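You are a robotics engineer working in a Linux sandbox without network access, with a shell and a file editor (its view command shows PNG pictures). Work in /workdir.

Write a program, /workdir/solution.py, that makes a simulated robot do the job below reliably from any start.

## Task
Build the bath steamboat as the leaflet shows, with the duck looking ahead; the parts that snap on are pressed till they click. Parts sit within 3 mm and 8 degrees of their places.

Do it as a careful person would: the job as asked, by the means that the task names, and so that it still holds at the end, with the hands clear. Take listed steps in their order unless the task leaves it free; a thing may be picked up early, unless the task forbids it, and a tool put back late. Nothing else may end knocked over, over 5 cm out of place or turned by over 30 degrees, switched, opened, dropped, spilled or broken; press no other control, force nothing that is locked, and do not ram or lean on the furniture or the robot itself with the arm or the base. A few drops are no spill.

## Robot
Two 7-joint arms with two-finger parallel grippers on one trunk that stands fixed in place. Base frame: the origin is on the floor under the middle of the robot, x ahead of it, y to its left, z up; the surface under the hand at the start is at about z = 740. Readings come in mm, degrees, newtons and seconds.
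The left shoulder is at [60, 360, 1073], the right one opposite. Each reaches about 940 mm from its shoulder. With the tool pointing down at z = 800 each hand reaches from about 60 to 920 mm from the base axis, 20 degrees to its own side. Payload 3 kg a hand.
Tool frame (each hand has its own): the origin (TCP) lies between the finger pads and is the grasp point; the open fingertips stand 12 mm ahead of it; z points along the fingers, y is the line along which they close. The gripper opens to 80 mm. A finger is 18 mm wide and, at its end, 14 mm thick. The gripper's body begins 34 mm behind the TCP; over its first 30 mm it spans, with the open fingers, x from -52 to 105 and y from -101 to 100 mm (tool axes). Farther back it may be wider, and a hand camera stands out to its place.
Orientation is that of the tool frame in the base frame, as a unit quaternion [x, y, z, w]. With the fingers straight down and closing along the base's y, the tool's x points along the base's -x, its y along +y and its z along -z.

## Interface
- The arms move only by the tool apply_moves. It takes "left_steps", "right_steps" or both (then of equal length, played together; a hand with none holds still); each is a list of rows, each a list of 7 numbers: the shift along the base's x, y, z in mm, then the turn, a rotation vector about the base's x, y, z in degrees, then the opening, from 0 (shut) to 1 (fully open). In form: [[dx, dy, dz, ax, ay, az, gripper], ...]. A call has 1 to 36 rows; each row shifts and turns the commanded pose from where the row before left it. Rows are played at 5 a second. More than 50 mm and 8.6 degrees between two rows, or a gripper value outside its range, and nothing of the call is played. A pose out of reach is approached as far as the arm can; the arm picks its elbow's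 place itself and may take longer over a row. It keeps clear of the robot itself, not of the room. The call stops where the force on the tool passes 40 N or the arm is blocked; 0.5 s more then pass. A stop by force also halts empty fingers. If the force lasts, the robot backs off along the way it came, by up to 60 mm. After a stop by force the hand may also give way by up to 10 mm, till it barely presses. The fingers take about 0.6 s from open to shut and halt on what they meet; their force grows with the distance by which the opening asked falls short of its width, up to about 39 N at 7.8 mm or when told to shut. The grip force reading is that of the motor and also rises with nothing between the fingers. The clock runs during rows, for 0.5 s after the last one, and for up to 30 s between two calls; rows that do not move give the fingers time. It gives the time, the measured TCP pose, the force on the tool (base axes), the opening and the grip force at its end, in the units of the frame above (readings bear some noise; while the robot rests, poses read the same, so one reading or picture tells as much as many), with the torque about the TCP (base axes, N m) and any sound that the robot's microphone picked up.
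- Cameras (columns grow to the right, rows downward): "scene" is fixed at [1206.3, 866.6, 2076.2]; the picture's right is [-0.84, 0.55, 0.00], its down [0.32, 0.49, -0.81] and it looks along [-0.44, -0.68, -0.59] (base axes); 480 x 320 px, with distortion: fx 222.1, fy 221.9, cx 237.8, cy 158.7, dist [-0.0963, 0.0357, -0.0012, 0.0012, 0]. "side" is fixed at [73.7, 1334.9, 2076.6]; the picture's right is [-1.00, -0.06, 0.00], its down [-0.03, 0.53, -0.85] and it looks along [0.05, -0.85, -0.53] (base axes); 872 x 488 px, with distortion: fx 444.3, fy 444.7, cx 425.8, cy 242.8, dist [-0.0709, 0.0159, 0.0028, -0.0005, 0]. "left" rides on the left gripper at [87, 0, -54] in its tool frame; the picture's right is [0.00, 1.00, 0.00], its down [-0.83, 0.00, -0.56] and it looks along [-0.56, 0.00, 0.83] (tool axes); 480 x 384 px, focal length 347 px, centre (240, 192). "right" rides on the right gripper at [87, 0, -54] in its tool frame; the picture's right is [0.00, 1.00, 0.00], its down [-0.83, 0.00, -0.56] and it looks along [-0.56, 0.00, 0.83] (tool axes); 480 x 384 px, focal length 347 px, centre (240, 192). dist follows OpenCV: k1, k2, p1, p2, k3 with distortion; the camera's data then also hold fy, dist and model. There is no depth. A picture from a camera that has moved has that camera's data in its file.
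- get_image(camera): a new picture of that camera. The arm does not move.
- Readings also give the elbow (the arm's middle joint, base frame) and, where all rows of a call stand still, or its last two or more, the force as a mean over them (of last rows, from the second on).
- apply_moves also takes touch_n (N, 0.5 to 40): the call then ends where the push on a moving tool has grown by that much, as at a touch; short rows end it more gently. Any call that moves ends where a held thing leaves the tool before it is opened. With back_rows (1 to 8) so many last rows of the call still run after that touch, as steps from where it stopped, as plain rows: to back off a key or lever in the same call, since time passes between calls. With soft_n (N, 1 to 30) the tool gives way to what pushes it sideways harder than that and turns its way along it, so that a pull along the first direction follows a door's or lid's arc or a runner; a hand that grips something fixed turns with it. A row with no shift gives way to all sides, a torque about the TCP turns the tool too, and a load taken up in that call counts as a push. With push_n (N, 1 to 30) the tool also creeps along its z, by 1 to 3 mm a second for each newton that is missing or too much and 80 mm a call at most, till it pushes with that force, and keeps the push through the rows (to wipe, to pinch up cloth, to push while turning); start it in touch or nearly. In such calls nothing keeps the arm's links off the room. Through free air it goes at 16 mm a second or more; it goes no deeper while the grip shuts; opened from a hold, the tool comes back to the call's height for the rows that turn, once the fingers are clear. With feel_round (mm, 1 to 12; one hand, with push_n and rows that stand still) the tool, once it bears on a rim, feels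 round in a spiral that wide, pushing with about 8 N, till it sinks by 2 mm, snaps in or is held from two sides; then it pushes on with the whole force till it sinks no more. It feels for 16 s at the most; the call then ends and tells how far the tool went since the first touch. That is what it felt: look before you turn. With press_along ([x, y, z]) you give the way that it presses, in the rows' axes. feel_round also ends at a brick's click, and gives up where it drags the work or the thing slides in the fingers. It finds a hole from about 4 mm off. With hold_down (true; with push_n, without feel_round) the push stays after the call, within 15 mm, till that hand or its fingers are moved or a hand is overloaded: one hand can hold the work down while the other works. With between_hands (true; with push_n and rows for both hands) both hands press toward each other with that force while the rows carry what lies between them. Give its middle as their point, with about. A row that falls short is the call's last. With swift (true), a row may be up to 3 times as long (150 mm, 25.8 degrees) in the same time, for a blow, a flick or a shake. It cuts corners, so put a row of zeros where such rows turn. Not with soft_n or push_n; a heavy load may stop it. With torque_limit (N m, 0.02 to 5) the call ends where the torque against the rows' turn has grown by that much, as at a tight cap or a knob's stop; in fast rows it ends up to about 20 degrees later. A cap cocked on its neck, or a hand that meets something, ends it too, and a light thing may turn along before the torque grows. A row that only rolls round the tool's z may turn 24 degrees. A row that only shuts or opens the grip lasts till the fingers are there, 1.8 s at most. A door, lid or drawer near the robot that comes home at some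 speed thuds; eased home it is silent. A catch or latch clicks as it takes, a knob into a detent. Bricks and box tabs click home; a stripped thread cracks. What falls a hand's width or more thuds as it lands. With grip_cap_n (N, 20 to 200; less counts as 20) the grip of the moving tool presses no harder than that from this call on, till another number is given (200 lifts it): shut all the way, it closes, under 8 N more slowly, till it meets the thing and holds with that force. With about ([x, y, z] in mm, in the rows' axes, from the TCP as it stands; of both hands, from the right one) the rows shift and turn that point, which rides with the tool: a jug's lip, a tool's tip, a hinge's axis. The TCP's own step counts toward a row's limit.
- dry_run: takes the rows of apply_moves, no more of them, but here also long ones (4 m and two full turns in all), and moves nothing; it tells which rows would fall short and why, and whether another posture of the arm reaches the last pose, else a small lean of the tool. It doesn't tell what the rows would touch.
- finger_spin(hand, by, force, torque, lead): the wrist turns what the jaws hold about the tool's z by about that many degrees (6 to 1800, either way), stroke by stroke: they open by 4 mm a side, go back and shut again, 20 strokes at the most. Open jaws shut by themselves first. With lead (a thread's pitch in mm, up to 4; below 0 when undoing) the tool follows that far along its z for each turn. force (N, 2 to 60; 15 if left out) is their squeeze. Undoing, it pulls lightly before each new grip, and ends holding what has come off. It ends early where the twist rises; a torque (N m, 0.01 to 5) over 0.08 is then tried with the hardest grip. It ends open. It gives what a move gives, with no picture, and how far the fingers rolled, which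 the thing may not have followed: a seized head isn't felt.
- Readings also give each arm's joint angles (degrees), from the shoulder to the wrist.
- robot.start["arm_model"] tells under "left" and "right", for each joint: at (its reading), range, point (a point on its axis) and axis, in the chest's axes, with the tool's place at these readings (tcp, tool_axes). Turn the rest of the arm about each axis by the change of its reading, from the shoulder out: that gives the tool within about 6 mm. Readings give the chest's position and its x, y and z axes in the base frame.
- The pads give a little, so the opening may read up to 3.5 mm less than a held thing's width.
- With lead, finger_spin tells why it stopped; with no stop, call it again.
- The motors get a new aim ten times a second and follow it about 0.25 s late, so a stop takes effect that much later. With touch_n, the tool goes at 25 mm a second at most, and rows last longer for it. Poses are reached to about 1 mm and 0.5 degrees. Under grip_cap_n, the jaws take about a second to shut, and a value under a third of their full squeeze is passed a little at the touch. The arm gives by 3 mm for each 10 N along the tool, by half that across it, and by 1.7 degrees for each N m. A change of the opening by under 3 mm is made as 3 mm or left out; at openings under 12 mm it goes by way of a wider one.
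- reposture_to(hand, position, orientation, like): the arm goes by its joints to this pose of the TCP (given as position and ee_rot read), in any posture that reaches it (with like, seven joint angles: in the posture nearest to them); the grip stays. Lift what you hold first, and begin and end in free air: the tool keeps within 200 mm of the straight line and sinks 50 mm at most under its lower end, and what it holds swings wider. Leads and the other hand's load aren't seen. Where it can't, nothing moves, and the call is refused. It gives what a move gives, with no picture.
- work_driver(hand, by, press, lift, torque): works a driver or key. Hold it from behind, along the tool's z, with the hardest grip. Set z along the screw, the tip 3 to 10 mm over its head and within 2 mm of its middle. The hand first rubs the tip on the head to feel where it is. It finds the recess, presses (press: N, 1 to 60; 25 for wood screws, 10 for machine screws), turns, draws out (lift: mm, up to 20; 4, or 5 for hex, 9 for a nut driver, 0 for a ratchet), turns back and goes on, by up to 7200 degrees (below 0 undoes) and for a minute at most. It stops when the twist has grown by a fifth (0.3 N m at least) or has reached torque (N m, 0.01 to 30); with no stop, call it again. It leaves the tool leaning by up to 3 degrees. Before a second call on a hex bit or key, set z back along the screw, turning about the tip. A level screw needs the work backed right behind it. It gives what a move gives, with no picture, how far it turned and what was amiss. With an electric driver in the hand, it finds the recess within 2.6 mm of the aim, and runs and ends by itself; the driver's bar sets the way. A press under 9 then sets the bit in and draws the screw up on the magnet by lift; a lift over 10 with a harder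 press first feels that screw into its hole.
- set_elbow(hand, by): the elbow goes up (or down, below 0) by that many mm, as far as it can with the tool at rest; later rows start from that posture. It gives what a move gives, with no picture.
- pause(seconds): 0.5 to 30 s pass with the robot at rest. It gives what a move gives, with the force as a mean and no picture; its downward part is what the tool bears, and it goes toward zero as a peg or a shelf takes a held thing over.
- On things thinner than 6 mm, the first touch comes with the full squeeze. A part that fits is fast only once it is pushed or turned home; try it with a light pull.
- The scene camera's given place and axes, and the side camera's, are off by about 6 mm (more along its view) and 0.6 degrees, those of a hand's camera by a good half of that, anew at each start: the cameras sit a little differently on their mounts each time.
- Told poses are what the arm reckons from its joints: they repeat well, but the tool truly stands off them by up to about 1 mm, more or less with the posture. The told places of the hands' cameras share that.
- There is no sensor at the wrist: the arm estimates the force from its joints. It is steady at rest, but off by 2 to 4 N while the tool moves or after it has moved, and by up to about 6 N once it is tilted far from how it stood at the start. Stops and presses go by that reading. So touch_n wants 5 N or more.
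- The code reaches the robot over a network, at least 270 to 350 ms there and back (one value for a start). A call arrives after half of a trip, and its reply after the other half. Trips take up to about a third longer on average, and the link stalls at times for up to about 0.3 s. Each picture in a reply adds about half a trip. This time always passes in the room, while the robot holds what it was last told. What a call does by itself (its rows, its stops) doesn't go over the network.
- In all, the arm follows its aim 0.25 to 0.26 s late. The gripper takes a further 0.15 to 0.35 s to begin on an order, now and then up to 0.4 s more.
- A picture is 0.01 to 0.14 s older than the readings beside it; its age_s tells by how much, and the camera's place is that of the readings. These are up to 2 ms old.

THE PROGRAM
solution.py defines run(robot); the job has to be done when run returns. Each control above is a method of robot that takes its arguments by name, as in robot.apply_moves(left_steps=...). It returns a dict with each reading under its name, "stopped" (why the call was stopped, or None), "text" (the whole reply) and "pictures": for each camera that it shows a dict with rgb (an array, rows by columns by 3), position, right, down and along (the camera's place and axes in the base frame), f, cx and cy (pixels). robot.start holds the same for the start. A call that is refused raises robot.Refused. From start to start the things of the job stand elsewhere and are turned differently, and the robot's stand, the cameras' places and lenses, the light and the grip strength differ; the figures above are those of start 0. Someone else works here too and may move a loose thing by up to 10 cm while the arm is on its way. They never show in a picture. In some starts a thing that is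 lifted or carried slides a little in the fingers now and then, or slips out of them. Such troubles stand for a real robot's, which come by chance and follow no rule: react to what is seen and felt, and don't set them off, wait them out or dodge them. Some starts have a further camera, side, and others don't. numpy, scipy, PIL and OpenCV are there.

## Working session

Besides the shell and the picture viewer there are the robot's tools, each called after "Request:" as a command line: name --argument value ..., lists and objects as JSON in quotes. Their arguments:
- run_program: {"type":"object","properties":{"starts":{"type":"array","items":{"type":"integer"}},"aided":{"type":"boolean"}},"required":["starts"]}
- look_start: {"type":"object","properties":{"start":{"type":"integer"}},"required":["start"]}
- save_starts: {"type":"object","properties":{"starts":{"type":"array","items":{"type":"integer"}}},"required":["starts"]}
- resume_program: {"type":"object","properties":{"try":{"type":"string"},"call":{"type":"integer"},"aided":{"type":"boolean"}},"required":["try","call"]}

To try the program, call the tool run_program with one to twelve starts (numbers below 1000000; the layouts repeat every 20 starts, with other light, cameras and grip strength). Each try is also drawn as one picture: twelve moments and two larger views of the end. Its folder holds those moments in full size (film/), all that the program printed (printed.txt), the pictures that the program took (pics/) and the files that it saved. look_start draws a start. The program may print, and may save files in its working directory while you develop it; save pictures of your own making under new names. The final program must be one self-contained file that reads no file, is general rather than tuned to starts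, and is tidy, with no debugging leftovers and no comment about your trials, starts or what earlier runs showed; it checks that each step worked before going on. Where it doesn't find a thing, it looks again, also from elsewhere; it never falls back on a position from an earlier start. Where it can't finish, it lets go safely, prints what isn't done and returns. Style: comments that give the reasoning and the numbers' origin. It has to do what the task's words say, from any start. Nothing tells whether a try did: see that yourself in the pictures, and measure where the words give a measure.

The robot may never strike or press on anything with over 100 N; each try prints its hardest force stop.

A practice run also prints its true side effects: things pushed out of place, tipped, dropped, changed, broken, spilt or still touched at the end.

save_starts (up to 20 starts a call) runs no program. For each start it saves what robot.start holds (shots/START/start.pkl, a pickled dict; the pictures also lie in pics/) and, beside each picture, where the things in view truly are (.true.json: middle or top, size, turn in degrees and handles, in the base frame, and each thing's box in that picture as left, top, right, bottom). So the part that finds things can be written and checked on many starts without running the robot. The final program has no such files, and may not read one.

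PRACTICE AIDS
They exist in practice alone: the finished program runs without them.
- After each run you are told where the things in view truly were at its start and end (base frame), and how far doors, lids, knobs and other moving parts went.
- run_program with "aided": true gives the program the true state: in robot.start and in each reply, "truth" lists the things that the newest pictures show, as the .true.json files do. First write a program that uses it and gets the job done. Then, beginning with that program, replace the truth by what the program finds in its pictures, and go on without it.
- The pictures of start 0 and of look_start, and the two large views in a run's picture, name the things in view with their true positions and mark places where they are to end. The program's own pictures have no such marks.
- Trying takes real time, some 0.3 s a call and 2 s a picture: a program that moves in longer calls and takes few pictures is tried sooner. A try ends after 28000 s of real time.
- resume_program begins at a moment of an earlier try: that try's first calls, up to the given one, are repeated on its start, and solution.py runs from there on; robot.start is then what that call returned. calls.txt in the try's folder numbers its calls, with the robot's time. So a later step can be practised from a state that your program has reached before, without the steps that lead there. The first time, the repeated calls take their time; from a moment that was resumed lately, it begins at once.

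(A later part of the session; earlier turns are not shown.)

```bash
cd /workdir && cat src/e_plan.py
```

```text
# ======================================================================================
# Planning: which arm takes a part how, and where it puts it. Choices are ranked by costs
# that stand for risk: 0 is comfortable, 3 is about as risky as one more regrasp.
# ======================================================================================

REGRASP = 3.0
BACK = 62.0                   # from this far back along the tool's z, the camera has the grasp point in mid-picture
HAND_GAP = 5.0                # between an open finger and a part that is handed over

# Where on the pad (x, z) the part is met. Near the floor only the pad's lowest corner gets down to it.
ON_PAD = np.array([(0, z) for z in (-4, 0, 3, 5.5, 7.5, 9, 10)]
                  + [(side * x, z) for side in BOTH
                     for x, zs in ((3, (2, 5.5, 8)), (5, (5.5, 7.5, 9)), (6.5, (7, 9.5))) for z in zs])

# A grip: the tool's pose in the part's frame and the width between the pads, the same two before the
# fingers close, a cost, and the number of the aim, which grips share if they differ only in the place on the pad.
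GRIP = [('pose', 'd', (4, 4)), ('width', 'd'), ('start', 'd', (4, 4)), ('span', 'd'), ('cost', 'd'), ('aim', 'i')]
# kind 'home' or 'table': the goal is the part's pose. Kind 'hand': the goal is the other hand's grip.
Leg = collections.namedtuple('Leg', 'cost arm grip kind goal', defaults=[None] * 4)
Stroke = collections.namedtuple('Stroke', 'cost opening start end drags')


def as_grips(*grips):
    """An array that holds copies of these grips."""
    return np.rec.array([tuple(grip) for grip in grips], dtype=GRIP)


def excess(value, unit_of_cost):
    return (np.maximum(value, 0) / unit_of_cost) ** 2


def closing_lines(hold, up):
    """The lines along which the fingers can close on a hold, as (line, twist).

    One line is made level for the way the part lies now, since near the floor a slant would keep one finger
    too high. Where there is no room for it, the hand may come twisted and turn the part as it closes."""
    if hold.across is None:
        lines = [turn(Z, angle)[:3, 0] for angle in range(0, 180, 15)]
        level = unit(np.cross(up, Z)) if abs(up[2]) < 0.9 else None
    else:
        lines = [hold.across]
        level = unit(hold.across - up * (up @ hold.across)) if abs(up @ hold.across) < 0.4 else None
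    most = -1 if level is None else min(hold.twist, 40 if hold.width < 20 else 13)
    twists = [twist for twist in (0, -6, 6, -13, 13, -25, 25, -40, 40) if abs(twist) <= most]
    return [(side * across, twist) for side in BOTH for across, twist in
            [*zip(lines, itertools.repeat(0)), *zip(itertools.repeat(level), twists)]]


def grips_for(part, up):
    """All grips on a part that lies with this side up (in its own frame)."""
    pitches = np.array([turn(Y, pitch) for pitch in np.arange(0, 360, 7.5)])
    margin = np.minimum(9 - abs(ON_PAD[:, 0]), 12 - ON_PAD[:, 1])
    grips, count = [], itertools.count()
    for hold in HOLDS[part]:
        backs = np.array([shift(-x, 0, -z - hold.lead) for x, z in ON_PAD])
        for across, twist in closing_lines(hold, up):
            side = unit(np.cross(across, X if abs(across[2]) > 0.5 else -Z))
            twisted = shift(*hold.point) @ turn(up, twist) @ inv(shift(*hold.point))
            skew = np.radians(abs(twist)) + (0 if hold.across is None else np.arccos(min(abs(across @ hold.across), 1)))
            widest = hold.width / np.cos(skew) + 21 * np.tan(skew) + 1.6
            for aim in pose(hold.point, np.c_[side, across, np.cross(side, across)]) @ pitches:
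                if twist and aim[:3, 2] @ up > -0.6:
                    continue
                x, y, z = (apply(inv(twisted @ aim), part.skin(2.5)) - backs[:, None, :3, 3]).transpose(2, 0, 1)
                spans = 2 * (abs(y) * ((abs(y) < widest / 2 + 35) & (z < 13) & (abs(x) < 10.5))).max(1)
                at_palm = ((z < -43) | (z < -31) & (abs(x) < 23)).any(1)
                costs = hold.cost + bool(twist) + excess(np.degrees(skew), 22) + excess(8 - margin, 4)
                number = next(count)
                for k in np.flatnonzero((spans < widest) & ~at_palm):
                    grip, span = aim @ backs[k], max(spans[k] - 0.8, hold.width)
                    grips.append((grip, hold.width, twisted @ grip, span, costs[k], number))
    return np.rec.array(grips, dtype=GRIP)


class Room:
    """What stands on the table, as maps of heights with ever wider margins round the things."""
    MARGINS = (1.5, 3, 6, 12)
    GAPS = {2: 1.2, 4: 0.3, 7: 0}                   # between an open finger and the part, with their costs

    def __init__(self, table, things):
        self.table, heights = table, table.heights.copy()
        for shape, T in things:
            raise_heights(heights, shape, T)
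        self.heights, standing = heights, np.where(heights > table.ground, heights, 0)
        self.free = COARSE.distance_to(COARSE.taken_from(cv2.dilate(standing, FINE.disc(2))) > 0)
        grown = [cv2.dilate(standing, FINE.disc(margin)) + min(margin, 3) * 0.7 for margin in self.MARGINS]
        self.maps = np.maximum(table.ground + 0.3, grown).astype('f')
        self.wide = cv2.dilate(COARSE.taken_from(self.maps[-1]), COARSE.disc(40))

    def headroom(self, tools, cloud, maps, openings=None):
        """For each map and each of the tool's poses: how far the cloud's lowest point is above the map."""
        result = np.zeros((len(maps), len(tools)))
        for first in range(0, len(tools), 500):
            some = slice(first, first + 500)
            points = np.repeat(cloud[None].astype('f'), len(tools[some]), axis=0)
            if openings is not None:
                points[..., 1] += np.where(cloud[:, 1] < 0, -0.5, 0.5) * openings[some, None]
            points = points @ tools[some, :3, :3].transpose(0, 2, 1).astype('f') + tools[some, None, :3, 3].astype('f')
            at = np.ravel_multi_index(FINE.index(points), FINE.size)
            result[:, some] = [(points[..., 2] - heights.take(at)).min(1) for heights in maps]
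        return result

    def clearance(self, tools, load=np.zeros((0, 3))):
        """How far the hand and its load are above all that stands within 50 mm of them."""
        points = np.vstack([HAND_CLOUD, load]) @ tools[:, :3, :3].transpose(0, 2, 1) + tools[:, None, :3, 3]
        return (points[..., 2] - np.maximum(self.wide[COARSE.index(points)], TABLE)).min(1)

    def finger_costs(self, tools, widths):
        """The cost of having the fingers round a part at these poses, and the best opening to come and go with."""
        costs, worst = [], np.zeros(len(tools))
        for gap_, cost in self.GAPS.items():
            ok = np.isfinite(worst) & (widths + 2 * gap_ <= WIDEST)
            tight = self.headroom(tools[ok], FINGER_CLOUD, self.maps, widths[ok] + 2 * gap_) < 0
            worst[~ok] = np.inf
            worst[ok] = np.maximum(worst[ok], np.select(tight, [np.inf, 2, 0.5, 0.1]))
            costs.append(worst + cost)
        return np.min(costs, axis=0), widths + 2 * np.array(list(self.GAPS))[np.argmin(costs, axis=0)]

    def palm_costs(self, tools):
        """The cost of having the rest of the hand at these poses and on the way there."""
        tight = [self.headroom(tools @ shift(z=-back), PALM.skin(10), self.maps[2:]) < 3 for back in (0, BACK / 2)]
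        return np.select(np.any(tight, axis=0), [np.inf, 0.7])

    def arm_costs(self, arm, tools):
        """The cost of reaching these poses: the arm is soft when nearly straight (elbow at 27 degrees)."""
        costs = np.full(len(tools), np.inf)
        near_enough = np.linalg.norm(tools[:, :3, 3] - 200 * tools[:, :3, 2] - arm.chain.shoulder, axis=1) < 830
        if near_enough.any():
            joints, miss = arm.chain.solve(tools[near_enough])
            wrist = arm.chain.forward(joints)[2][:, 4]
            spare = np.array([arm.chain.room(joints), joints[:, 3] - 27, wrist[:, 2] - self.wide[COARSE.index(wrist)]])
            cost = excess(np.subtract([[25], [45], [110]], spare), np.array([[10], [20], [20]])).sum(0)
            possible = (miss < 1) & (spare > [[6], [9], [75]]).all(0)
            costs[near_enough] = np.where(possible, cost + excess(25 - joints[:, 5], 20), np.inf)
        return costs

    def costs(self, arms, places, grips):
        """The cost of holding a part, for each arm, each place of the part and each grip."""
        costs = np.full((len(arms), len(places), len(grips)), np.inf)
        # The fingers close along a fairly level line and point more or less down.
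        upward = np.einsum('pi,gij->jpg', places[:, 2, :3], grips.pose[:, :3, :3])
        place, grip = np.nonzero((abs(upward[1]) < 0.35) & (upward[2] < -0.08))
        tools = places[place] @ grips.pose[grip]
        _, some, same = np.unique(np.c_[place, grips.aim[grip]], axis=0, return_index=True, return_inverse=True)
        reach = np.array([self.arm_costs(arm, tools[some])[same.ravel()] for arm in arms])
        cost = np.where(np.isfinite(reach).any(0), excess(angle_between(tools[:, :3, 2], -Z), 45), np.inf)
        ok = np.isfinite(cost)
        cost[ok] += self.finger_costs(tools[ok], grips.width[grip[ok]])[0]
        ok = np.isfinite(cost)
        cost[ok] += self.palm_costs(tools[ok])
        costs[:, place, grip] = reach + cost
        return costs

    def spots(self, shoulder, count=4):
        """Places on the table or a tray with much room round them, within easy reach."""
        places = COARSE.points(0)
        places[..., 2] = COARSE.taken_from(self.table.ground)
        score = (excess(100 - self.free, 25) + excess(100 - self.table.inland, 20)
                 + excess(np.linalg.norm((places - shoulder)[..., :2], axis=2) - 600, 70))
        score[(self.free < 30) | (self.table.inland < 45)] = np.inf
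        found = []
        while len(found) < count and np.isfinite(score.min()):
            found.append(places.reshape(-1, 3)[score.argmin()])
            score[np.linalg.norm(places - found[-1], axis=2) < 80] = np.inf
        return found


FINGER_CLOUD = np.vstack([(Shape(finger_solids(0)[:3]).skin(4) + 0.01 * Y) * [1, side, 1] for side in BOTH])
HAND_CLOUD = np.vstack([PALM.skin(20), fingers(WIDEST).corners, fingers(0).corners])


def thinned(costs, grips, most, each=3):
    """The numbers of the cheapest grips, no more than `each` for one aim."""
    taken, order = collections.Counter(), []
    for k in np.argsort(costs)[:np.isfinite(costs).sum()]:
        taken[grips.aim[k]] += 1
        if taken[grips.aim[k]] <= each:
            order.append(k)
    return np.array(order[:most], int)


def laid(part, rests, spots):
    """The poses of a part that is 1 mm short of lying on these spots, with these sides up, at twelve headings."""
    poses = []
    for rest, spot, yaw in itertools.product(rests, spots, range(0, 360, 30)):
        T = turn(Z, yaw) @ rest @ shift(*-part.middle)
        poses.append(shift(*spot) @ shift(z=1 - apply(T, part.corners)[:, 2].min()) @ T)
    return np.reshape(poses, (-1, 4, 4))


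@functools.lru_cache(None)
def swept_fingers(width):
    """The room that the fingers need to open from a grip and draw back."""
    inner = np.array([[1, 0, 1]])
    return Shape([(colour, np.vstack([points, points * inner + np.sign(points * Y) * width / 2]))
                  for colour, points in finger_solids(width + 2 * HAND_GAP)], spacing=100)


def clash_costs(givers, takers):
    """For each pair of grips on one part: the cost of having both hands there at once."""
    costs = np.full((len(takers), len(givers)), np.inf)
    palm = PALM.skin(14)[PALM.skin(14)[:, 2] > -140]
    for k, giver in enumerate(givers):
        for j, place in enumerate(inv(giver.pose) @ takers.pose):
            apart = np.degrees(np.arccos(np.clip(place[2, 2], -1, 1)))
            if 78 < apart < 168:                      # in a V, so that both hands can keep above the table
                own, tips = swept_fingers(giver.width), apply(place, swept_fingers(takers.width[j]).skin(4))
                fine = own.depths(tips).min()
                if fine > 2:
                    body = apply(place, palm)
                    rough = min(PALM.depths(np.vstack([tips, body])).min(), own.depths(body).min())
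                    if rough > 7:
                        costs[j, k] = excess(6 - fine, 3) + excess(20 - rough, 9) + excess(apart - 150, 15)
    return costs


class Planner:
    """Finds the legs by which a part gets to one of the goals, which have the given costs."""

    def __init__(self, room, arms, part, T, goals, goal_costs=0.0):
        self.room, self.arms, self.part, self.start = room, arms, part, T
        self.goals, self.goal_costs = np.array(goals), np.reshape(goal_costs, (-1, 1))
        self.grips = grips_for(part, T[2, :3])
        self.plain = self.grips[(self.grips.pose == self.grips.start).all((1, 2))]
        # A part is put down on the side that it lies on or on another, but only the boxy ones stay put on any side.
        boxy, self.rests = part.usual == 1, []
        for k in range(part is MAST, len(part.rests) if boxy else part.usual):
            alike = part.ups[k] @ T[2, :3]
            as_it_lies = alike.max() > 0.8 and not boxy
            self.rests.append(pose(axes=T[:3, :3]) if as_it_lies else part.rests[k] @ part.twins[alike.argmax()])
        self.known_places = {}

    def turning_costs(self):
        """For each grip: the cost if the closing fingers turn the part against a rim or a neighbour, and shove that."""
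        turns = self.grips.start @ np.linalg.inv(self.grips.pose)
        turns, which = np.unique(turns.round(3) + 0.0, axis=0, return_inverse=True)
        poses = self.start @ np.array([np.eye(4), *turns])
        above = self.room.headroom(poses, self.part.skin(3), [self.room.heights])[0]
        swing = self.part.radius * np.radians(np.linalg.norm(rotvec(turns), axis=1))
        return (excess(swing, 5) * (above[1:] < max(min(above[0], 0), -2) - 1.5))[which.ravel()]

    def first_leg(self, failed=()):
        """The best way to go on from where the part lies. `failed` lists legs that did not work."""
        coming = self.grips.copy()
        coming.pose, coming.width = coming.start, coming.span
        costs = self.room.costs(self.arms, self.start[None], coming)[:, 0] + self.grips.cost + self.turning_costs()
        for leg in failed:
            alike = (self.grips.start[:, :3, :3] * leg.grip.start[:3, :3]).sum((1, 2)) > 2.9
            costs[self.arms.index(leg.arm), alike] += REGRASP / 2
        self.taking = costs.min()
        # Besides the grips that are best to take, those are tried that also leave the fingers room at the goal.
        ranks = costs.min(0)
        ok = np.isfinite(ranks)
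        ranks[ok] += self.room.finger_costs(self.goals[0] @ self.grips.pose[ok], self.grips.width[ok])[0]
        some = np.union1d(thinned(costs.min(0), self.grips, 250), thinned(ranks, self.grips, 100, each=1))
        return self.best(self.grips[some], costs[:, some])
< truncated lines 259-270 >
...        for drop in drops:
                places = shift(z=drop) @ laid(self.part, rests, spots)
                costs = self.room.costs([arm], places, as_grips(arm.grip)).ravel()
                if np.isfinite(costs).any():
                    return places[costs.argmin()]
        raise Trouble(f'there is no room to lay the {self.part.name} down')

    def best(self, grips, so_far):
        # Each way has a toll, and costs so much more at the least.
        ways = [(0, 0, 'home', self.homing), (REGRASP, 1, 'hand', self.handing)]
        ways += [(self.toll(k), 1 + 3 * REGRASP * twice, 'table', functools.partial(self.laying, k, twice))
                 for twice in (False, True) for k in range(len(self.rests))]
        leg = Leg(np.inf)
        for toll, least, kind, way in ways:
            some = so_far.min(0) + toll + max(least, REGRASP * (kind == 'table' and leg.kind == 'hand')) < leg.cost
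            if some.any():
                goals, costs = way(grips[some])
                costs = costs + so_far[:, None, some] + toll
                if costs.min(initial=np.inf) < leg.cost:
                    arm, goal, grip = np.unravel_index(costs.argmin(), costs.shape)
                    leg = Leg(costs.min(), self.arms[arm], grips[some][grip], kind, goals[goal])
        return leg

    # Each of the three ways gives its goals, and the costs to the end for each arm, goal and grip.

    def homing(self, grips):
        # A leaning hand swerves when it presses, since the arm is softer along the tool than across it.
        lean = angle_between(np.einsum('pij,gj->pgi', self.goals[:, :3, :3], grips.pose[:, :3, 2]), -Z)
        presses = self.part in STEPS and STEPS[self.part].snaps
        # A part that only lies in its seat may drop the last millimetre.
        costs = self.room.costs(self.arms, shift(z=0 if presses else 1.2) @ self.goals, grips)
        return self.goals, costs + self.goal_costs + excess(lean, 12 if presses else 25)

    def takers(self):
        """Good grips for the last leg, and their costs for each arm."""
        grips = self.plain[angle_between(self.plain.pose[:, :3, 2] @ self.goals[0, :3, :3].T, -Z) < 10]
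        any_heading = self.part in STACKS                    # so that one of them is sure to suit
        costs = grips.cost + (np.zeros((2, 1)) if any_heading else self.homing(grips)[1].min(1))
        some = thinned(costs.min(0) + angle_between(grips.pose[:, :3, 2], -Z) / 20, grips, 100, each=2)
        return grips[some], costs[:, some]

    def handing(self, grips):
        takers, costs = self.takers
        return takers, clash_costs(grips, takers) + costs[::-1, :, None]

    def toll(self, rest):
        return REGRASP * (1.3 if rest < self.part.usual else 3)

    def places(self, rest, twice):
        """Poses in which the part can be put down in the rest of this number, and the costs from there on.

        With `twice`, it is to be put down once more after that."""
        shoulder = min((arm.chain.shoulder for arm in self.arms), key=lambda at: np.linalg.norm(at - self.start[:3, 3]))
        # The spot where it lies is left out, so that a plan that does not come true is not made over and over.
        spots = [spot for spot in self.room.spots(shoulder) if np.linalg.norm((spot - self.start[:3, 3])[:2]) > 40]
        places = laid(self.part, [self.rests[rest]], spots)
        lying = shift(z=-1) @ places
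        taking = self.room.costs(self.arms, lying[:12:4], self.plain).min((0, 1), initial=np.inf) + self.plain.cost
        if twice:
            grips = self.plain[thinned(taking, self.plain, 200, each=2)]
            onward = np.min([self.toll(k) + self.laying(k, False, grips)[1].min(1, initial=np.inf)
                             for k in range(len(self.rests))], axis=0)
        else:
            grips = self.plain[thinned(taking, self.plain, 80)]
            onward = self.homing(grips)[1].min(1)
            if onward.min(initial=np.inf) > REGRASP:
                onward = np.minimum(onward, REGRASP + self.handing(grips)[1].min(1, initial=np.inf))
        costs = self.room.costs(self.arms, lying, grips) + (onward + grips.cost)[:, None]
        return places, costs.min((0, 2), initial=np.inf)

    def laying(self, rest, twice, grips):
        if (rest, twice) not in self.known_places:
            self.known_places[rest, twice] = self.places(rest, twice)
        places, onward = self.known_places[rest, twice]
        ok = np.isfinite(onward)
        return places[ok], self.room.costs(self.arms, places[ok], grips) + onward[ok, None]

    def meeting(self, giver, giving, taking):
        """Where and how to hold the part out to the other hand: both hands lean apart like a V,
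        low over a clear piece of table, so that a part that slips has not far to fall."""
        taker = self.arms[self.arms[0] is giver]
        up, apart = unit(-giving[:3, 2] - taking[:3, 2]), unit(taking[:3, 2] - giving[:3, 2])
        apart *= np.sign(giver.chain.shoulder[1])
        level = inv(pose((giving[:3, 3] + taking[:3, 3]) / 2, np.c_[np.cross(apart, up), apart, up]))
        turns = np.array([turn(Z, yaw) @ turn(Y, lean) @ turn(X, bias) @ level
                          for yaw in (-40, -20, 0, 20, 40) for lean in (0, -25) for bias in (-15, 0, 15)])
        spots = box(range(600, 800, 60), range(-240, 241, 60), (80, 120, 170)) + TABLE * Z
        at = COARSE.index(spots)
        safety = (excess(120 - self.room.table.inland[at], 25) + excess(50 - self.room.free[at], 50)
                  + (spots[:, 2] - TABLE) / 80)
        poses = np.array([shift(*spot) @ turns for spot in spots]).reshape(-1, 4, 4)
        costs = np.repeat(safety, len(turns))
        for arm, grip in ((giver, giving), (taker, taking)):
            for back in (0, BACK + 40):
                ok = np.isfinite(costs)
                tools = poses[ok] @ grip @ shift(z=-back)
                costs[ok] += self.room.arm_costs(arm, tools) / 2
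                low = self.room.headroom(tools, HAND_CLOUD, self.room.maps[3:])[0]
                costs[ok] += np.where(low > 15, excess(35 - low, 25), np.inf)
        if np.isinf(costs.min()):
            raise Trouble('there is no room to hand the part over')
        return poses[costs.argmin()]


def free_runs(tools, openings, ways, points, grow):
    """How far each tool goes along its way till a fingertip, grown by so much, meets each of the points."""
    local = np.float32((points - tools[:, None, :3, 3]) @ tools[:, :3, :3])
    rates = np.float32(ways[:, None] @ tools[:, :3, :3] + 1e-9)
    runs = np.full(local.shape[:2], np.inf)
    for side in BOTH:
        crossings = (local - np.float32(openings[:, None, None] / 2 * side * Y)) / rates
        faces = np.array([[-8.8 - grow, -grow * side, -50], [8.8 + grow, (14.5 + grow) * side, 12 + grow]], 'f')
        crossings = crossings - faces[:, None, None] / rates
        enter, leave = crossings.min(0).max(2), crossings.max(0).min(2)
        runs = np.where(enter < leave, np.minimum(runs, enter), runs)
    return runs


class Strokes:
    """Strokes of the fingertips that take a part to where it has more room and is in easier reach.

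    They push it from behind or, since that needs less reach, drag it along by pressing on its top."""
    dice = np.random.default_rng(0)

    def __init__(self, room, arms, part, T):
        self.room, self.skin = room, apply(T, part.skin(max(3, part.radius / 8)))
        self.middle = self.skin.mean(0)
        self.arm = min(arms, key=lambda arm: np.linalg.norm(self.middle - arm.chain.shoulder))
        self.tops = np.zeros(FINE.size, 'f')
        raise_heights(self.tops, part, T)
        # A part that is dragged on a tray may take the tray along, which must not stray by 50 mm.
        self.longest_drag = 30 - room.table.strayed if (room.table.ground[FINE.index(self.skin)] > TABLE).any() else 45
        self.ridges = self.skin[self.skin[:, 2] > cv2.dilate(self.tops, FINE.disc(3))[FINE.index(self.skin)] - 0.7]
        # The hand's turns, with odds by how easily the arm gets to the part's near end in them.
        near_end = self.skin[np.linalg.norm(self.skin - self.arm.chain.shoulder, axis=1).argmin()] + 8 * Z
        self.turns = np.array([shift(*near_end) @ turn(Z, yaw) @ turn(Y, pitch) @ turn(X, roll) @ DOWN
                               for yaw in range(0, 360, 10) for pitch in range(-48, 49, 8) for roll in (-10, 0, 10)])
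        self.odds = 1 / (1 + room.arm_costs(self.arm, self.turns))

    def best(self):
        """The best of many strokes that are drawn at random, or None."""
        found = []
        for _ in range(24 * self.odds.any()):
            if len(found) < 200:
                found += self.drawn(1000, drags=False) + (self.drawn(250, drags=True) if self.longest_drag > 15 else [])
        log('strokes', len(found), sum(stroke.drags for stroke in found))
        return min(found, key=lambda stroke: stroke.cost, default=None)

    def drawn(self, count, drags):
        """Those of so many random strokes that can be made and are of use."""
        room, skin, dice = self.room, self.skin, self.dice
        tools = dice.choice(self.turns, count, p=self.odds / self.odds.sum())
        openings = dice.choice([4, 4, 40, WIDEST], count)
        ways = unit(dice.normal(size=(count, 3)) * (X + Y))
        far, sideways = dice.uniform(15, self.longest_drag if drags else 90, count), np.cross(Z, ways)
        # The middle of one fingertip's lowest edge is put on the part.
        touch = dice.choice(self.ridges if drags else skin, count)
        if not drags:
            touch += dice.normal(size=(count, 3)) * (5, 5, 0)
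        tips = np.c_[-8.8 * np.sign(tools[:, 2, 0].round(3)), dice.choice(BOTH, count) * (openings / 2 + 7),
                     np.full(count, 12)]
        tools[:, :3, 3] = touch - np.einsum('kij,kj->ki', tools[:, :3, :3], tips)

        def moved(by):
            result = tools.copy()
            result[:, :3, 3] += np.clip(by, -200, 200)[:, None] * ways
            return result

        def headroom(*runs, over=room.maps[1]):
            return np.min([room.headroom(moved(run), FINGER_CLOUD, [over], openings)[0] for run in runs], axis=0)

        if drags:
            first = np.zeros(count)
            good = (headroom(*np.linspace(0, far, 4)) > 1) & (headroom(first, over=self.tops) > -1)
        else:
            # A push begins just behind the part, and keeps as low as it can all the way.
            tools[:, 2, 3] -= headroom(0 * far) + 5
            tools = moved(free_runs(tools, openings, ways, skin, 2 if np.ptp(skin[:, 2]) < 25 else 12).min(1) - 2)
            tools[:, 2, 3] -= headroom(*np.linspace(0, far + 25, 9)) - 0.7
            runs = free_runs(tools, openings, ways, skin, -1.5)
            first, touch = runs.min(1), skin[runs.argmin(1)]
            good = (first > 2) & (first < 20)
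            # A push on both sides of the part's middle acts in line with it.
            aside = np.ma.array(sideways @ (skin - self.middle).T, mask=~(runs < first[:, None] + 1.5))
            lever = np.ma.clip(np.zeros(count), aside.min(1), aside.max(1)).filled(0)
            touch += sideways * (lever - (sideways * (touch - self.middle)).sum(1))[:, None]
        gains = np.zeros(count)
        gains[good] = np.min([self.gains((touch + off * sideways)[good], (ways * far[:, None])[good], drags)
                              for off in (-2.5, 2.5)], axis=0)
        good = gains > 0.2
        ends = tools[good], moved(first + far)[good]
        costs = excess(angle_between(tools[:, :3, 2], -Z), 70) + first / 20 + far / 100 - gains * (0.4 if drags else 1)
        costs = costs[good] + np.max([room.palm_costs(end) + room.arm_costs(self.arm, end) / 4 for end in ends], axis=0)
        return [Stroke(*stroke, drags) for stroke in zip(costs, openings[good], *ends) if np.isfinite(stroke[0])]

    def gains(self, touches, shifts, drags):
        """What is gained if these points of the part are taken along by so much.

        The part slides and turns as if its friction acted 18 mm from its middle (points are complex numbers
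        here). It slips off a pushing finger once it has turned by 45 degrees."""
        flat = np.array([1, 1j, 0])
        skin, lever, step = (self.skin - self.middle) @ flat, (touches - self.middle) @ flat, shifts @ flat / 12
        middle, angle, blocked = np.full(len(step), self.middle @ flat), np.zeros(len(step)), []
        for k in range(13):
            points = middle[:, None] + np.exp(1j * angle)[:, None] * skin
            points = np.dstack([points.real, points.imag])
            blocked.append((self.room.heights[FINE.index(points)] > self.skin[:, 2] + 2.5).mean(1))
            if k == 0:
                before = self.trouble(points)
            arm, step = lever * np.exp(1j * angle), step * (drags | (abs(angle) < np.pi / 4))
            turned = (step * arm.conj()).imag / (18 ** 2 + abs(arm) ** 2)
            middle, angle = middle + step - 1j * turned * arm, angle + turned
        return np.where(np.max(blocked, axis=0) > blocked[0] + 0.04, 0, before - self.trouble(points))

    def trouble(self, points):
        """The cost of lying at these points: near other things, near the table's edge, or far from the arm."""
        at, reach = COARSE.index(points), np.linalg.norm(points.mean(1) - self.arm.chain.shoulder[:2], axis=1)
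        return (excess(25 - self.room.free[at], 8).mean(1) + excess(100 - self.room.table.inland[at].min(1), 35)
                + excess(reach - 740, 50))


def berths(room, arms, places):
    """Places for the hull with their costs, the best first; and the cost of the place where it is.

    Each seat should be in easy reach of the arm that is nearer to its part. The boat grows 170 mm
    tall, so it should keep a hand's half width from the parts that go on late."""
    hull = places[HULL]
    poses = np.array([hull] + [shift(x, y, TABLE) @ turn(Z, yaw) for yaw in range(0, 360, 15)
                               for x in range(540, 800, 20) for y in range(-240, 241, 20)])
    outline = COARSE.index(HULL.skin(15) @ poses[:, :3, :3].transpose(0, 2, 1) + poses[:, None, :3, 3])
    free, inland = room.free[outline].min(1), room.table.inland[outline].min(1)
    costs = excess(35 - free, 12) + excess(70 - inland, 20)
    for part in filter(places.__contains__, STEPS):
        lies = apply(places[part], part.middle)
        shoulder = min((arm.chain.shoulder for arm in arms), key=lambda at: np.linalg.norm(at - lies))
        seats = (poses @ part.seat)[:, :2, 3]
        costs += excess(np.linalg.norm(seats - shoulder[:2], axis=1) - 660, 120)
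        along, beside = np.einsum('pi,pij->jp', lies[:2] - poses[:, :2, 3], poses[:, :2, :2])
        costs += excess(110 - np.hypot(np.maximum(abs(along) - 110, 0), np.maximum(abs(beside) - 40, 0)), 40)
    stay, costs = costs[0], np.where((free > 12) & (inland > 30), costs, np.inf)
    best = np.argsort(costs)[:40]
    return poses[best], costs[best], stay
```

```bash
cd /workdir && cat src/g_job.py
```

```text
# ======================================================================================
# The job
# ======================================================================================

TOUCH = 8.0                   # N that count as a touch; the reading is off by up to 4 N in motion
NUDGE = 13.0                  # N that bring a part over the chamfer of its seat
PRESS = 32.0                  # N; push fits take up to about 25, and the robot stops by itself at 40
GIVE = 0.55                   # mm by which the aim has to run ahead of the tool for each N of push
SNAP = 1.2                    # a part that snaps on rests this far above its seat till it is pressed
CRAMPED = 8.0                 # a part that costs more than this to take is first stroked to a better place


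class Job(Scene):

    def __init__(self, robot):
        super().__init__(robot)
        self.failed = collections.defaultdict(list)          # for each part, the legs that have gone wrong
        self.lay = {}                                        # for each part, how it lay when it was last taken

    def planner_for(self, arm, *goals):
        """A planner for the part that this arm holds."""
        T = pose(arm.tool[:3, 3], self.lay[arm.part][:3, :3])
        return Planner(self.room(), self.arms, arm.part, T, *goals or [[T]])

    # ---- Taking and leaving ----

    def approach(self, arm, goal, within=2.5):
        """The last stretch to a grip, in a straight line and ready to stop at a touch."""
        before = goal @ shift(z=-14)
        arm.must(arm.go(before, step=12, touch_n=TOUCH + 4))
        arm.settle(before)
        stopped = arm.go(goal, step=3, touch_n=TOUCH, rest=1)
        log('approach', difference(arm.tool, goal), stopped)
        if gap(arm.tool, goal)[0] > within:
            raise Trouble('the fingers meet something on their way to the part')

    def close(self, arm, part, grip, T):
        """Shuts the fingers on a part that is at T. If they catch it otherwise than planned, they let go at once."""
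        opening = arm.opening
        arm.set_opening(0)
        width = arm.read('grip_width')
        log('close', width, grip.width)
        if not max(grip.width - 4.5, 0.6 * grip.width) < width < grip.width + 3:
            self.let_go(arm, opening)
            raise Trouble(f'the fingers have closed to {width:.0f} mm, not on the {part.name}')
        # Closing brings the part to the middle and squares it, but does not move it along the pads.
        off = (inv(T @ grip.start) @ arm.tool)[:3, 3] * (X + Z)
        arm.part, arm.grip = part, as_grips(grip)[0]
        arm.grip.pose = grip.pose @ shift(*off)
        self.places.pop(part, None)

    def let_go(self, arm, opening, back=BACK):
        arm.part = None
        arm.set_opening(opening)
        slowly = arm.tool @ shift(z=-12)
        arm.must(arm.play([*line(arm.tool, slowly, 4), *line(slowly, arm.tool @ shift(z=-back), 15)], rest=1))

    def make_room(self, part):
        """Strokes a part out of a tight or far place. Gives whether there was a way to."""
        self.inspect(part)
        strokes = Strokes(self.room(part), self.arms, part, self.places[part])
        arm, stroke = strokes.arm, strokes.best()
        log('stroke', part, stroke and np.r_[stroke[:2], stroke[2][:3, 3], stroke[3][:3, 3] - stroke[2][:3, 3], angle_between(stroke[2][:3, 2], -Z), stroke.drags])
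        if stroke is None:
            return False
        _, arm.opening, start, end, drags = stroke
        way = (end - start)[:3, 3]
        self.fly(arm, start @ shift(z=-BACK))
        self.approach(arm, start, within=10)
        pressed = shift(z=-6 * GIVE * drags) @ arm.tool
        self.lose(part, apply(self.places[part], part.middle) + way / 2)
        arm.play([pressed, *line(pressed, shift(*way) @ pressed, 4)], touch_n=2 * TOUCH)
        clear = shift(*6 * Z - 3 * unit(way)) @ arm.tool
        arm.must(arm.play([clear, *line(clear, clear @ shift(z=-BACK), 15)]))
        self.find(part)
        return True

    def plan_pick(self, part, goals):
        for strokes_left in range(4, -1, -1):
            planner = Planner(self.room(part), self.arms, part, self.places[part], *goals())
            leg = planner.first_leg(self.failed[part])
            log('plan', part, leg, self.places[part])
            if leg.arm and planner.taking < CRAMPED or part is HULL or not (strokes_left and self.make_room(part)):
                break
        if leg.arm is None:
            self.lose(part)
            raise Trouble(f'no way is seen to take the {part.name}')
        return leg

    def pick(self, part, goals):
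        """Takes a part from where it lies. Gives the leg that this begins."""
        def cost_now():
            coming = as_grips(leg.grip)
            coming.pose, coming.width = coming.start, coming.span
            return self.room(part).costs([arm], self.places[part][None], coming).min()

        # The plan is made anew till a look from just above the grip bears it out.
        for _ in range(6):
            leg = self.plan_pick(part, goals)
            arm = leg.arm
            planned, hover = cost_now(), self.places[part] @ leg.grip.start @ shift(z=-BACK)
            arm.opening = min(leg.grip.span + 30, WIDEST)
            self.fly(arm, hover)
            if self.track(part, arm.look()):
                goal = self.places[part] @ leg.grip.start
                if cost_now() < planned + 1.5 and max(gap(goal @ shift(z=-BACK), hover)) < 15:
                    break
        else:
            raise Trouble(f'the {part.name} does not stay where it is seen')
        arm.set_opening(self.room(part).finger_costs(goal[None], np.array([leg.grip.span]))[1][0])
        arm.must(arm.go(goal @ shift(z=-BACK)))
        # From here on the part may get pushed; if the grip fails, it is looked for anew and taken otherwise.
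        T = self.lay[part] = self.places[part]
        self.failed[part].append(leg)
        self.lose(part)
        self.approach(arm, goal)
        self.close(arm, part, leg.grip, T)
        self.failed[part].pop()
        # The part still lies on the same side, so one view tells where it has been pushed, and whether it has squared.
        view, twist = arm.look(), gap(leg.grip.start, leg.grip.pose)[1]
        squared, pushed = view.tool @ inv(arm.grip.pose), 0.7 + twist / 10
        guesses = [nudge(squared, share * difference(T, squared)) for share in (0, 0.5, 1)[:1 + 2 * (twist > 3)]]
        arm.grip.pose = self.in_hand(arm, view, guesses, [pushed, pushed, 0.2, 0.4, 0.4, 2 * pushed], np.eye(4))[1]
        slowly = shift(z=15) @ arm.tool
        arm.must(arm.play([*line(arm.tool, slowly, 4), *line(slowly, shift(z=40) @ arm.tool, 12)], rest=1))
        self.follow_held(arm, arm.look())
        return leg

    def hand_over(self, giver, planner, grip):
        """Passes the held part to the other hand, which takes it with this grip. Gives that hand's arm."""
        part, taker = giver.part, self.other(giver)
        self.fly(giver, planner.meeting(giver, giver.grip.pose, grip.pose) @ giver.grip.pose)
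        first = giver.look()
        self.follow_held(giver, first)
        T = giver.tool @ inv(giver.grip.pose)
        taker.opening = min(grip.width + 2 * HAND_GAP + 20, WIDEST)
        self.fly(taker, T @ grip.pose @ shift(z=-BACK - 100))
        for back in (BACK, 28):
            taker.must(taker.go(T @ grip.pose @ shift(z=-back), step=20, rest=1))
            view = taker.look()
            T, edges = fit(part, T, [view, first], near(T, [3, 3, 3, 4, 4, 4]), CLOSE, first.screens)
            log('hand', part, T, giver.tool @ inv(giver.grip.pose), edges, 0, view=view, others=first.screens)
            if back == BACK:
                taker.set_opening(grip.width + 2 * HAND_GAP)
            elif edges[0] < 0.4:
                raise Trouble(f'the {part.name} does not sit in the fingers as it was taken')
        self.approach(taker, T @ grip.pose)
        self.close(taker, part, grip, T)
        self.let_go(giver, giver.grip.width + 2 * HAND_GAP, BACK + 100)
        self.park(giver)
        view = taker.look()
        T = view.tool @ inv(taker.grip.pose)
        taker.grip.pose = self.in_hand(taker, view, [T], [0.5, 0.5, 0.5, 2, 1, 2], view.tool)[1]
        return taker

    def put_down(self, arm, T):
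        """Lays the held part down at T, by touch."""
        part = arm.part
        self.fly(arm, shift(z=45) @ T @ arm.grip.pose)
        self.follow_held(arm, arm.look())
        goal = T @ arm.grip.pose
        if not arm.go(shift(z=10) @ goal, step=10, touch_n=TOUCH + 4):
            arm.settle(shift(z=10) @ goal)
            arm.go(shift(z=-1.5) @ goal, step=2, touch_n=6, rest=1)
        T = arm.tool @ inv(arm.grip.pose)
        log('put', part, difference(arm.tool, goal))
        opening = self.room().finger_costs(arm.tool[None], np.array([arm.grip.width]))[1][0]
        self.set_boat(T) if part is HULL else self.set_loose(part, T, [])
        self.let_go(arm, opening)
        self.track(part, arm.look())

    # ---- Putting a part on ----

    def seat_seen(self, part, view):
        """Where a part belongs, going by the boat and more closely by the part that it goes onto."""
        if not self.follow_boat(view):
            self.seek(HULL, [view])
            raise Trouble('the boat is not where it was')
        host = STEPS[part].host
        T = self.places[host]
        if host is not HULL:
            T, edges = fit(host, T, [view], near(T, [0.7, 0.7, 0.2, 0.2, 0.2, 1.5]), CLOSE[2:], self.screens(host))
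            log('host', host, T, self.places[host], edges, 0, view=view, others=self.screens(host))
        return T @ inv(host.seat) @ part.seat

    def clicks_missing(self):
        """How many of the built parts that snap on are not clicked home: a pop tells that one has sprung off."""
        return sum(STEPS[part].snaps for part in self.built) - self.link.heard['snap'] + self.link.heard['pop']

    def line_up(self, arm, seat, height, aside=(0, 0)):
        """Looks at the held part and its seat, and brings it to so high above going in. Gives the seat's pose."""
        part, view = arm.part, arm.look()
        self.follow_held(arm, view)
        if part is MAST:
            self.follow_flag(arm, view)
        seat = part.twin_near(self.seat_seen(part, view), seat)
        goal = seat @ arm.grip.pose
        if np.isinf(self.room().finger_costs(shift(z=3) @ goal[None], np.array([arm.grip.width]))[0][0]):
            raise Trouble(f'the {part.name} has slid too far in the fingers')
        over = shift(z=STEPS[part].depth + height) @ goal @ shift(*aside)
        arm.must(arm.go(over, step=8, touch_n=TOUCH + 4))
        arm.settle(over, within=0.5)
        return seat

    def put_on(self, arm, seat):
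        """Brings the held part to its seat and, if it is one that snaps, presses it home."""
        part, step = arm.part, STEPS[arm.part]
        self.fly(arm, shift(z=step.depth + 35) @ seat @ arm.grip.pose)
        seat = self.line_up(arm, seat, 12)
        snaps_before = self.link.heard['snap']
        # A part that comes down on a rim is lifted and tried again, then a little aside: first along
        # the tool's x, since that is the camera's depth and the fingers do not centre the part that way.
        for aside in [(0, 0), (0, 0), (1.5, 0), (-1.5, 0), (3, 0), (0, 1.2), (0, -1.2), (-3, 0)]:
            seat = self.line_up(arm, seat, 3, aside)
            level = (seat @ arm.grip.pose)[2, 3]
            if self.push_in(arm, level, step) or self.link.heard['snap'] > snaps_before:
                break
            arm.must(arm.go(shift(z=level + step.depth + 12 - arm.tool[2, 3]) @ arm.tool, step=4, rest=1))
        else:
            raise Trouble(f'the {part.name} does not go in')
        opening = self.room().finger_costs(shift(z=1) @ arm.tool[None], np.array([arm.grip.width]))[1][0]
        self.set_loose(part, seat, [])
        if step.snaps and self.link.heard['snap'] > snaps_before:
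            self.built.append(part)
        self.let_go(arm, opening)
        self.check_seated(part, arm.look())

    def push_in(self, arm, level, step):
        """Lowers the tool to this level and pushes as hard as the held part needs. Gives whether that has gone in."""
        def left():
            return arm.tool[2, 3] - level

        def force():
            if self.clicks_missing() < 0 or not step.snaps and left() < 2.5:
                return -np.inf
            # A jam that gives way under the full force would slam the part home from afar.
            return np.interp(left(), [2.5, 5], [PRESS, NUDGE]) if step.snaps else NUDGE
        arm.go(shift(z=-left() - step.snaps) @ arm.tool, step=2, touch_n=TOUCH if step.snaps else 6, rest=1)
        log('peck', arm.part, round(left(), 1), arm.read('wrist_force'))
        arm.bear_down(force, level - 6)
        log('press', arm.part, round(left(), 1), arm.read('wrist_force'), left() < 3 + SNAP * step.snaps, self.clicks_missing())
        return left() < max(3 + SNAP * step.snaps, 0.4 * step.depth)

    def check_seated(self, part, view):
        """Counts a part as built if it has clicked or is seen in its seat, else takes it for loose."""
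        def sits(within, turned, doubt):
            """Along its line of sight, a view leaves the part's place in doubt by so many mm."""
            T, edges = fit(part, seat, views, near(seat, [2, 2, 2, 3, 3, 8]), CLOSE, self.screens(part))
            log('seated', part, T, seat, edges, 0, view=views[0], others=self.screens(part))
            off, sight = T[:3, 3] - seat[:3, 3], unit(T[:3, 3] - view.camera[:3, 3])
            off -= sight * np.clip(off @ sight, -doubt, doubt)
            self.set_loose(part, T, views) if edges.max() > 0.45 else self.lose(part, seat[:3, 3])
            angle = angle_between(T[:3, 2], seat[:3, 2]) if part.round else gap(T, seat)[1]
            return part in self.places and np.linalg.norm(off) < within and angle < turned

        self.follow_boat(view)
        views, seat = [view], part.twin_near(self.places[HULL] @ part.seat, self.places[part])
        if not sits(2, 5, doubt=6) and part not in self.built:
            self.places[part] = seat
            views += self.look_at([view.arm], apply(seat, part.middle), 190, ACROSS, heading(view.camera[:3, 2]))
            if not sits(2.8 + 2 * STEPS[part].snaps, 7, doubt=2):
                raise Trouble(f'the {part.name} does not sit right')
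        self.built += [part] * (part not in self.built)
        self.set_boat(self.places[HULL])

    def press_top(self, part):
        """Presses on top of a part that is on the boat, with the fingertips."""
        room, T = self.room(part), self.places[part]
        top = apply(T, [*HOLDS[part][0].point[:2], part.corners[:, 2].max()])
        tools = np.array([shift(*top + 15 * Z) @ turn(Z, yaw) @ DOWN for yaw in range(0, 360, 15)])
        # The tips are set 8 mm apart, so that they bear on the walls of the open wheelhouse.
        costs = room.palm_costs(tools) + room.finger_costs(tools, np.full(len(tools), 4))[0]
        costs = [costs + room.arm_costs(arm, tools) for arm in self.arms]
        if np.isfinite(costs).any():
            which, k = np.unravel_index(np.argmin(costs), np.shape(costs))
            arm, above = self.arms[which], tools[k] @ shift(z=-BACK)
            arm.opening = 8
            self.fly(arm, above)
            self.approach(arm, tools[k])
            arm.go(shift(z=-16) @ arm.tool, step=2, touch_n=TOUCH, rest=1)
            arm.bear_down(lambda: PRESS if self.clicks_missing() > 0 else -np.inf, arm.tool[2, 3] - 6)
            log('top', part, difference(arm.tool, tools[k]), self.clicks_missing())
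            arm.must(arm.go(above, step=10, rest=1))

    def mend(self):
        """While a click is missing, presses the boat's topmost parts, and with them those that they stand on."""
        snapped = [part for part in self.built if STEPS[part].snaps]
        for part in snapped[::-1]:
            if self.clicks_missing() > 0 and all(STEPS[other].host is not part for other in snapped):
                self.check_boat()
                self.press_top(part)
        if self.clicks_missing() > 0:
            raise Trouble('a part on the boat has not clicked home')

    # ---- The whole ----

    def bring(self, part, goals):
        """Takes a part to one of the goals, with as many changes of grip as that needs."""
        for _ in range(6):
            if part not in self.places:
                self.find(part)
            first = self.pick(part, goals)
            arm, grip = first.arm, first.grip
            for _ in range(3):
                planner = self.planner_for(arm, *goals())
                leg = planner.held_leg(arm, grip)
                log('plan', part, leg, arm.tool @ inv(arm.grip.pose))
                if leg.kind != 'hand':
                    break
                arm, grip = self.hand_over(arm, planner, leg.goal), leg.goal
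            if leg.kind != 'home' and first.kind != 'table':
                self.failed[part].append(first)
            if leg.kind == 'home':
                return self.put_down(arm, shift(z=1) @ leg.goal) if part is HULL else self.put_on(arm, leg.goal)
            if leg.kind != 'table':
                raise Trouble(f'the {part.name} is held awkwardly')
            self.put_down(arm, leg.goal)
        raise Trouble(f'no good grip on the {part.name} is found')

    def free_hands(self):
        """Draws the hands out of whatever they are at, and lays down what they hold."""
        self.link.call('pause', seconds=1)
        for arm in self.arms:
            if arm.has_lost_part:
                self.lose(arm.part, arm.tool[:3, 3])
                arm.part = None
        for arm in self.arms:
            other = self.other(arm)
            beside_other = gap(arm.tool, other.tool)[0] < 150
            if (other.part or not arm.part) and (beside_other or self.room().clearance(arm.tool[None])[0] < 0):
                width = arm.read('grip_width')
                self.let_go(arm, width + 2 * HAND_GAP * (arm.opening < width - 2), BACK + 100 * beside_other)
        for arm in self.arms:
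            if arm.part:
                arm.must(arm.go(shift(z=30) @ arm.tool, step=6, rest=1))
                self.put_down(arm, self.planner_for(arm).aside(arm))

    def insist(self, step, *arguments, tries=8):
        """Tries a step till it works. After a mishap the hands are freed and the boat is looked at anew."""
        for attempt in range(tries):
            try:
                if attempt and self.table:
                    self.free_hands()
                    self.check_boat()
                return step(*arguments)
            except (Trouble, ValueError, LookupError, cv2.error) as trouble:      # a freak picture may upset the sums
                print(f'Mishap: {trouble}.')
                log('TROUBLE', str(trouble) if isinstance(trouble, Trouble) else print(traceback.format_exc()[-700:]))
        raise Trouble(f'{tries} tries have failed')

    def check_boat(self):
        if HULL not in self.places:
            self.places[HULL] = shift(*self.lost[HULL][:2], TABLE)
            self.find(HULL)
        for view in self.look_at(self.arms, apply(self.places[HULL], HULL.middle), 280, FROM_ABOVE):
            self.track(HULL, view)

    def berth(self):
        """Moves the hull to where it is easier to work on, if that is worth the risk."""
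        room = self.room(HULL)
        spots, costs, stay = berths(room, self.arms, self.places)
        if Planner(room, self.arms, HULL, self.places[HULL], spots, costs).first_leg(self.failed[HULL]).cost < stay:
            self.bring(HULL, lambda: (spots, costs))

    def add(self, part):
        if part not in self.built:
            self.bring(part, lambda: (self.places[HULL] @ part.seat @ part.twins,))
        self.mend()

    def recheck(self, part):
        """Looks once more at a part that only lies in its seat, and puts it back if it has been knocked."""
        if part in self.built:
            for view in self.look_at(self.arms, apply(self.places[part], part.middle), 190, FROM_ASIDE):
                self.built.remove(part)
                self.check_seated(part, view)
        self.add(part)

    def build(self):
        self.insist(self.open_eyes, tries=3)
        log('state', self)
        self.insist(self.berth)
        for part in STEPS:
            log('state', self)
            self.insist(self.add, part)
        for part in (WHEEL, MAST):
            log('state', self)
            self.insist(self.recheck, part)

    def withdraw(self):
        self.free_hands()
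        for arm in self.arms:
            self.park(arm)


def run(robot):
    job = Job(robot)
    try:
        job.build()
        print('The boat is built.')
    except Trouble as trouble:
        left = [part.name for part in STEPS if part not in job.built]
        print(f'Giving up: {trouble}. Not done:', ', '.join(left) or 'pressing home a part that has sprung off')
    try:
        job.insist(job.withdraw, tries=3)
    except Trouble:
        print('The hands could not be drawn clear.')
```

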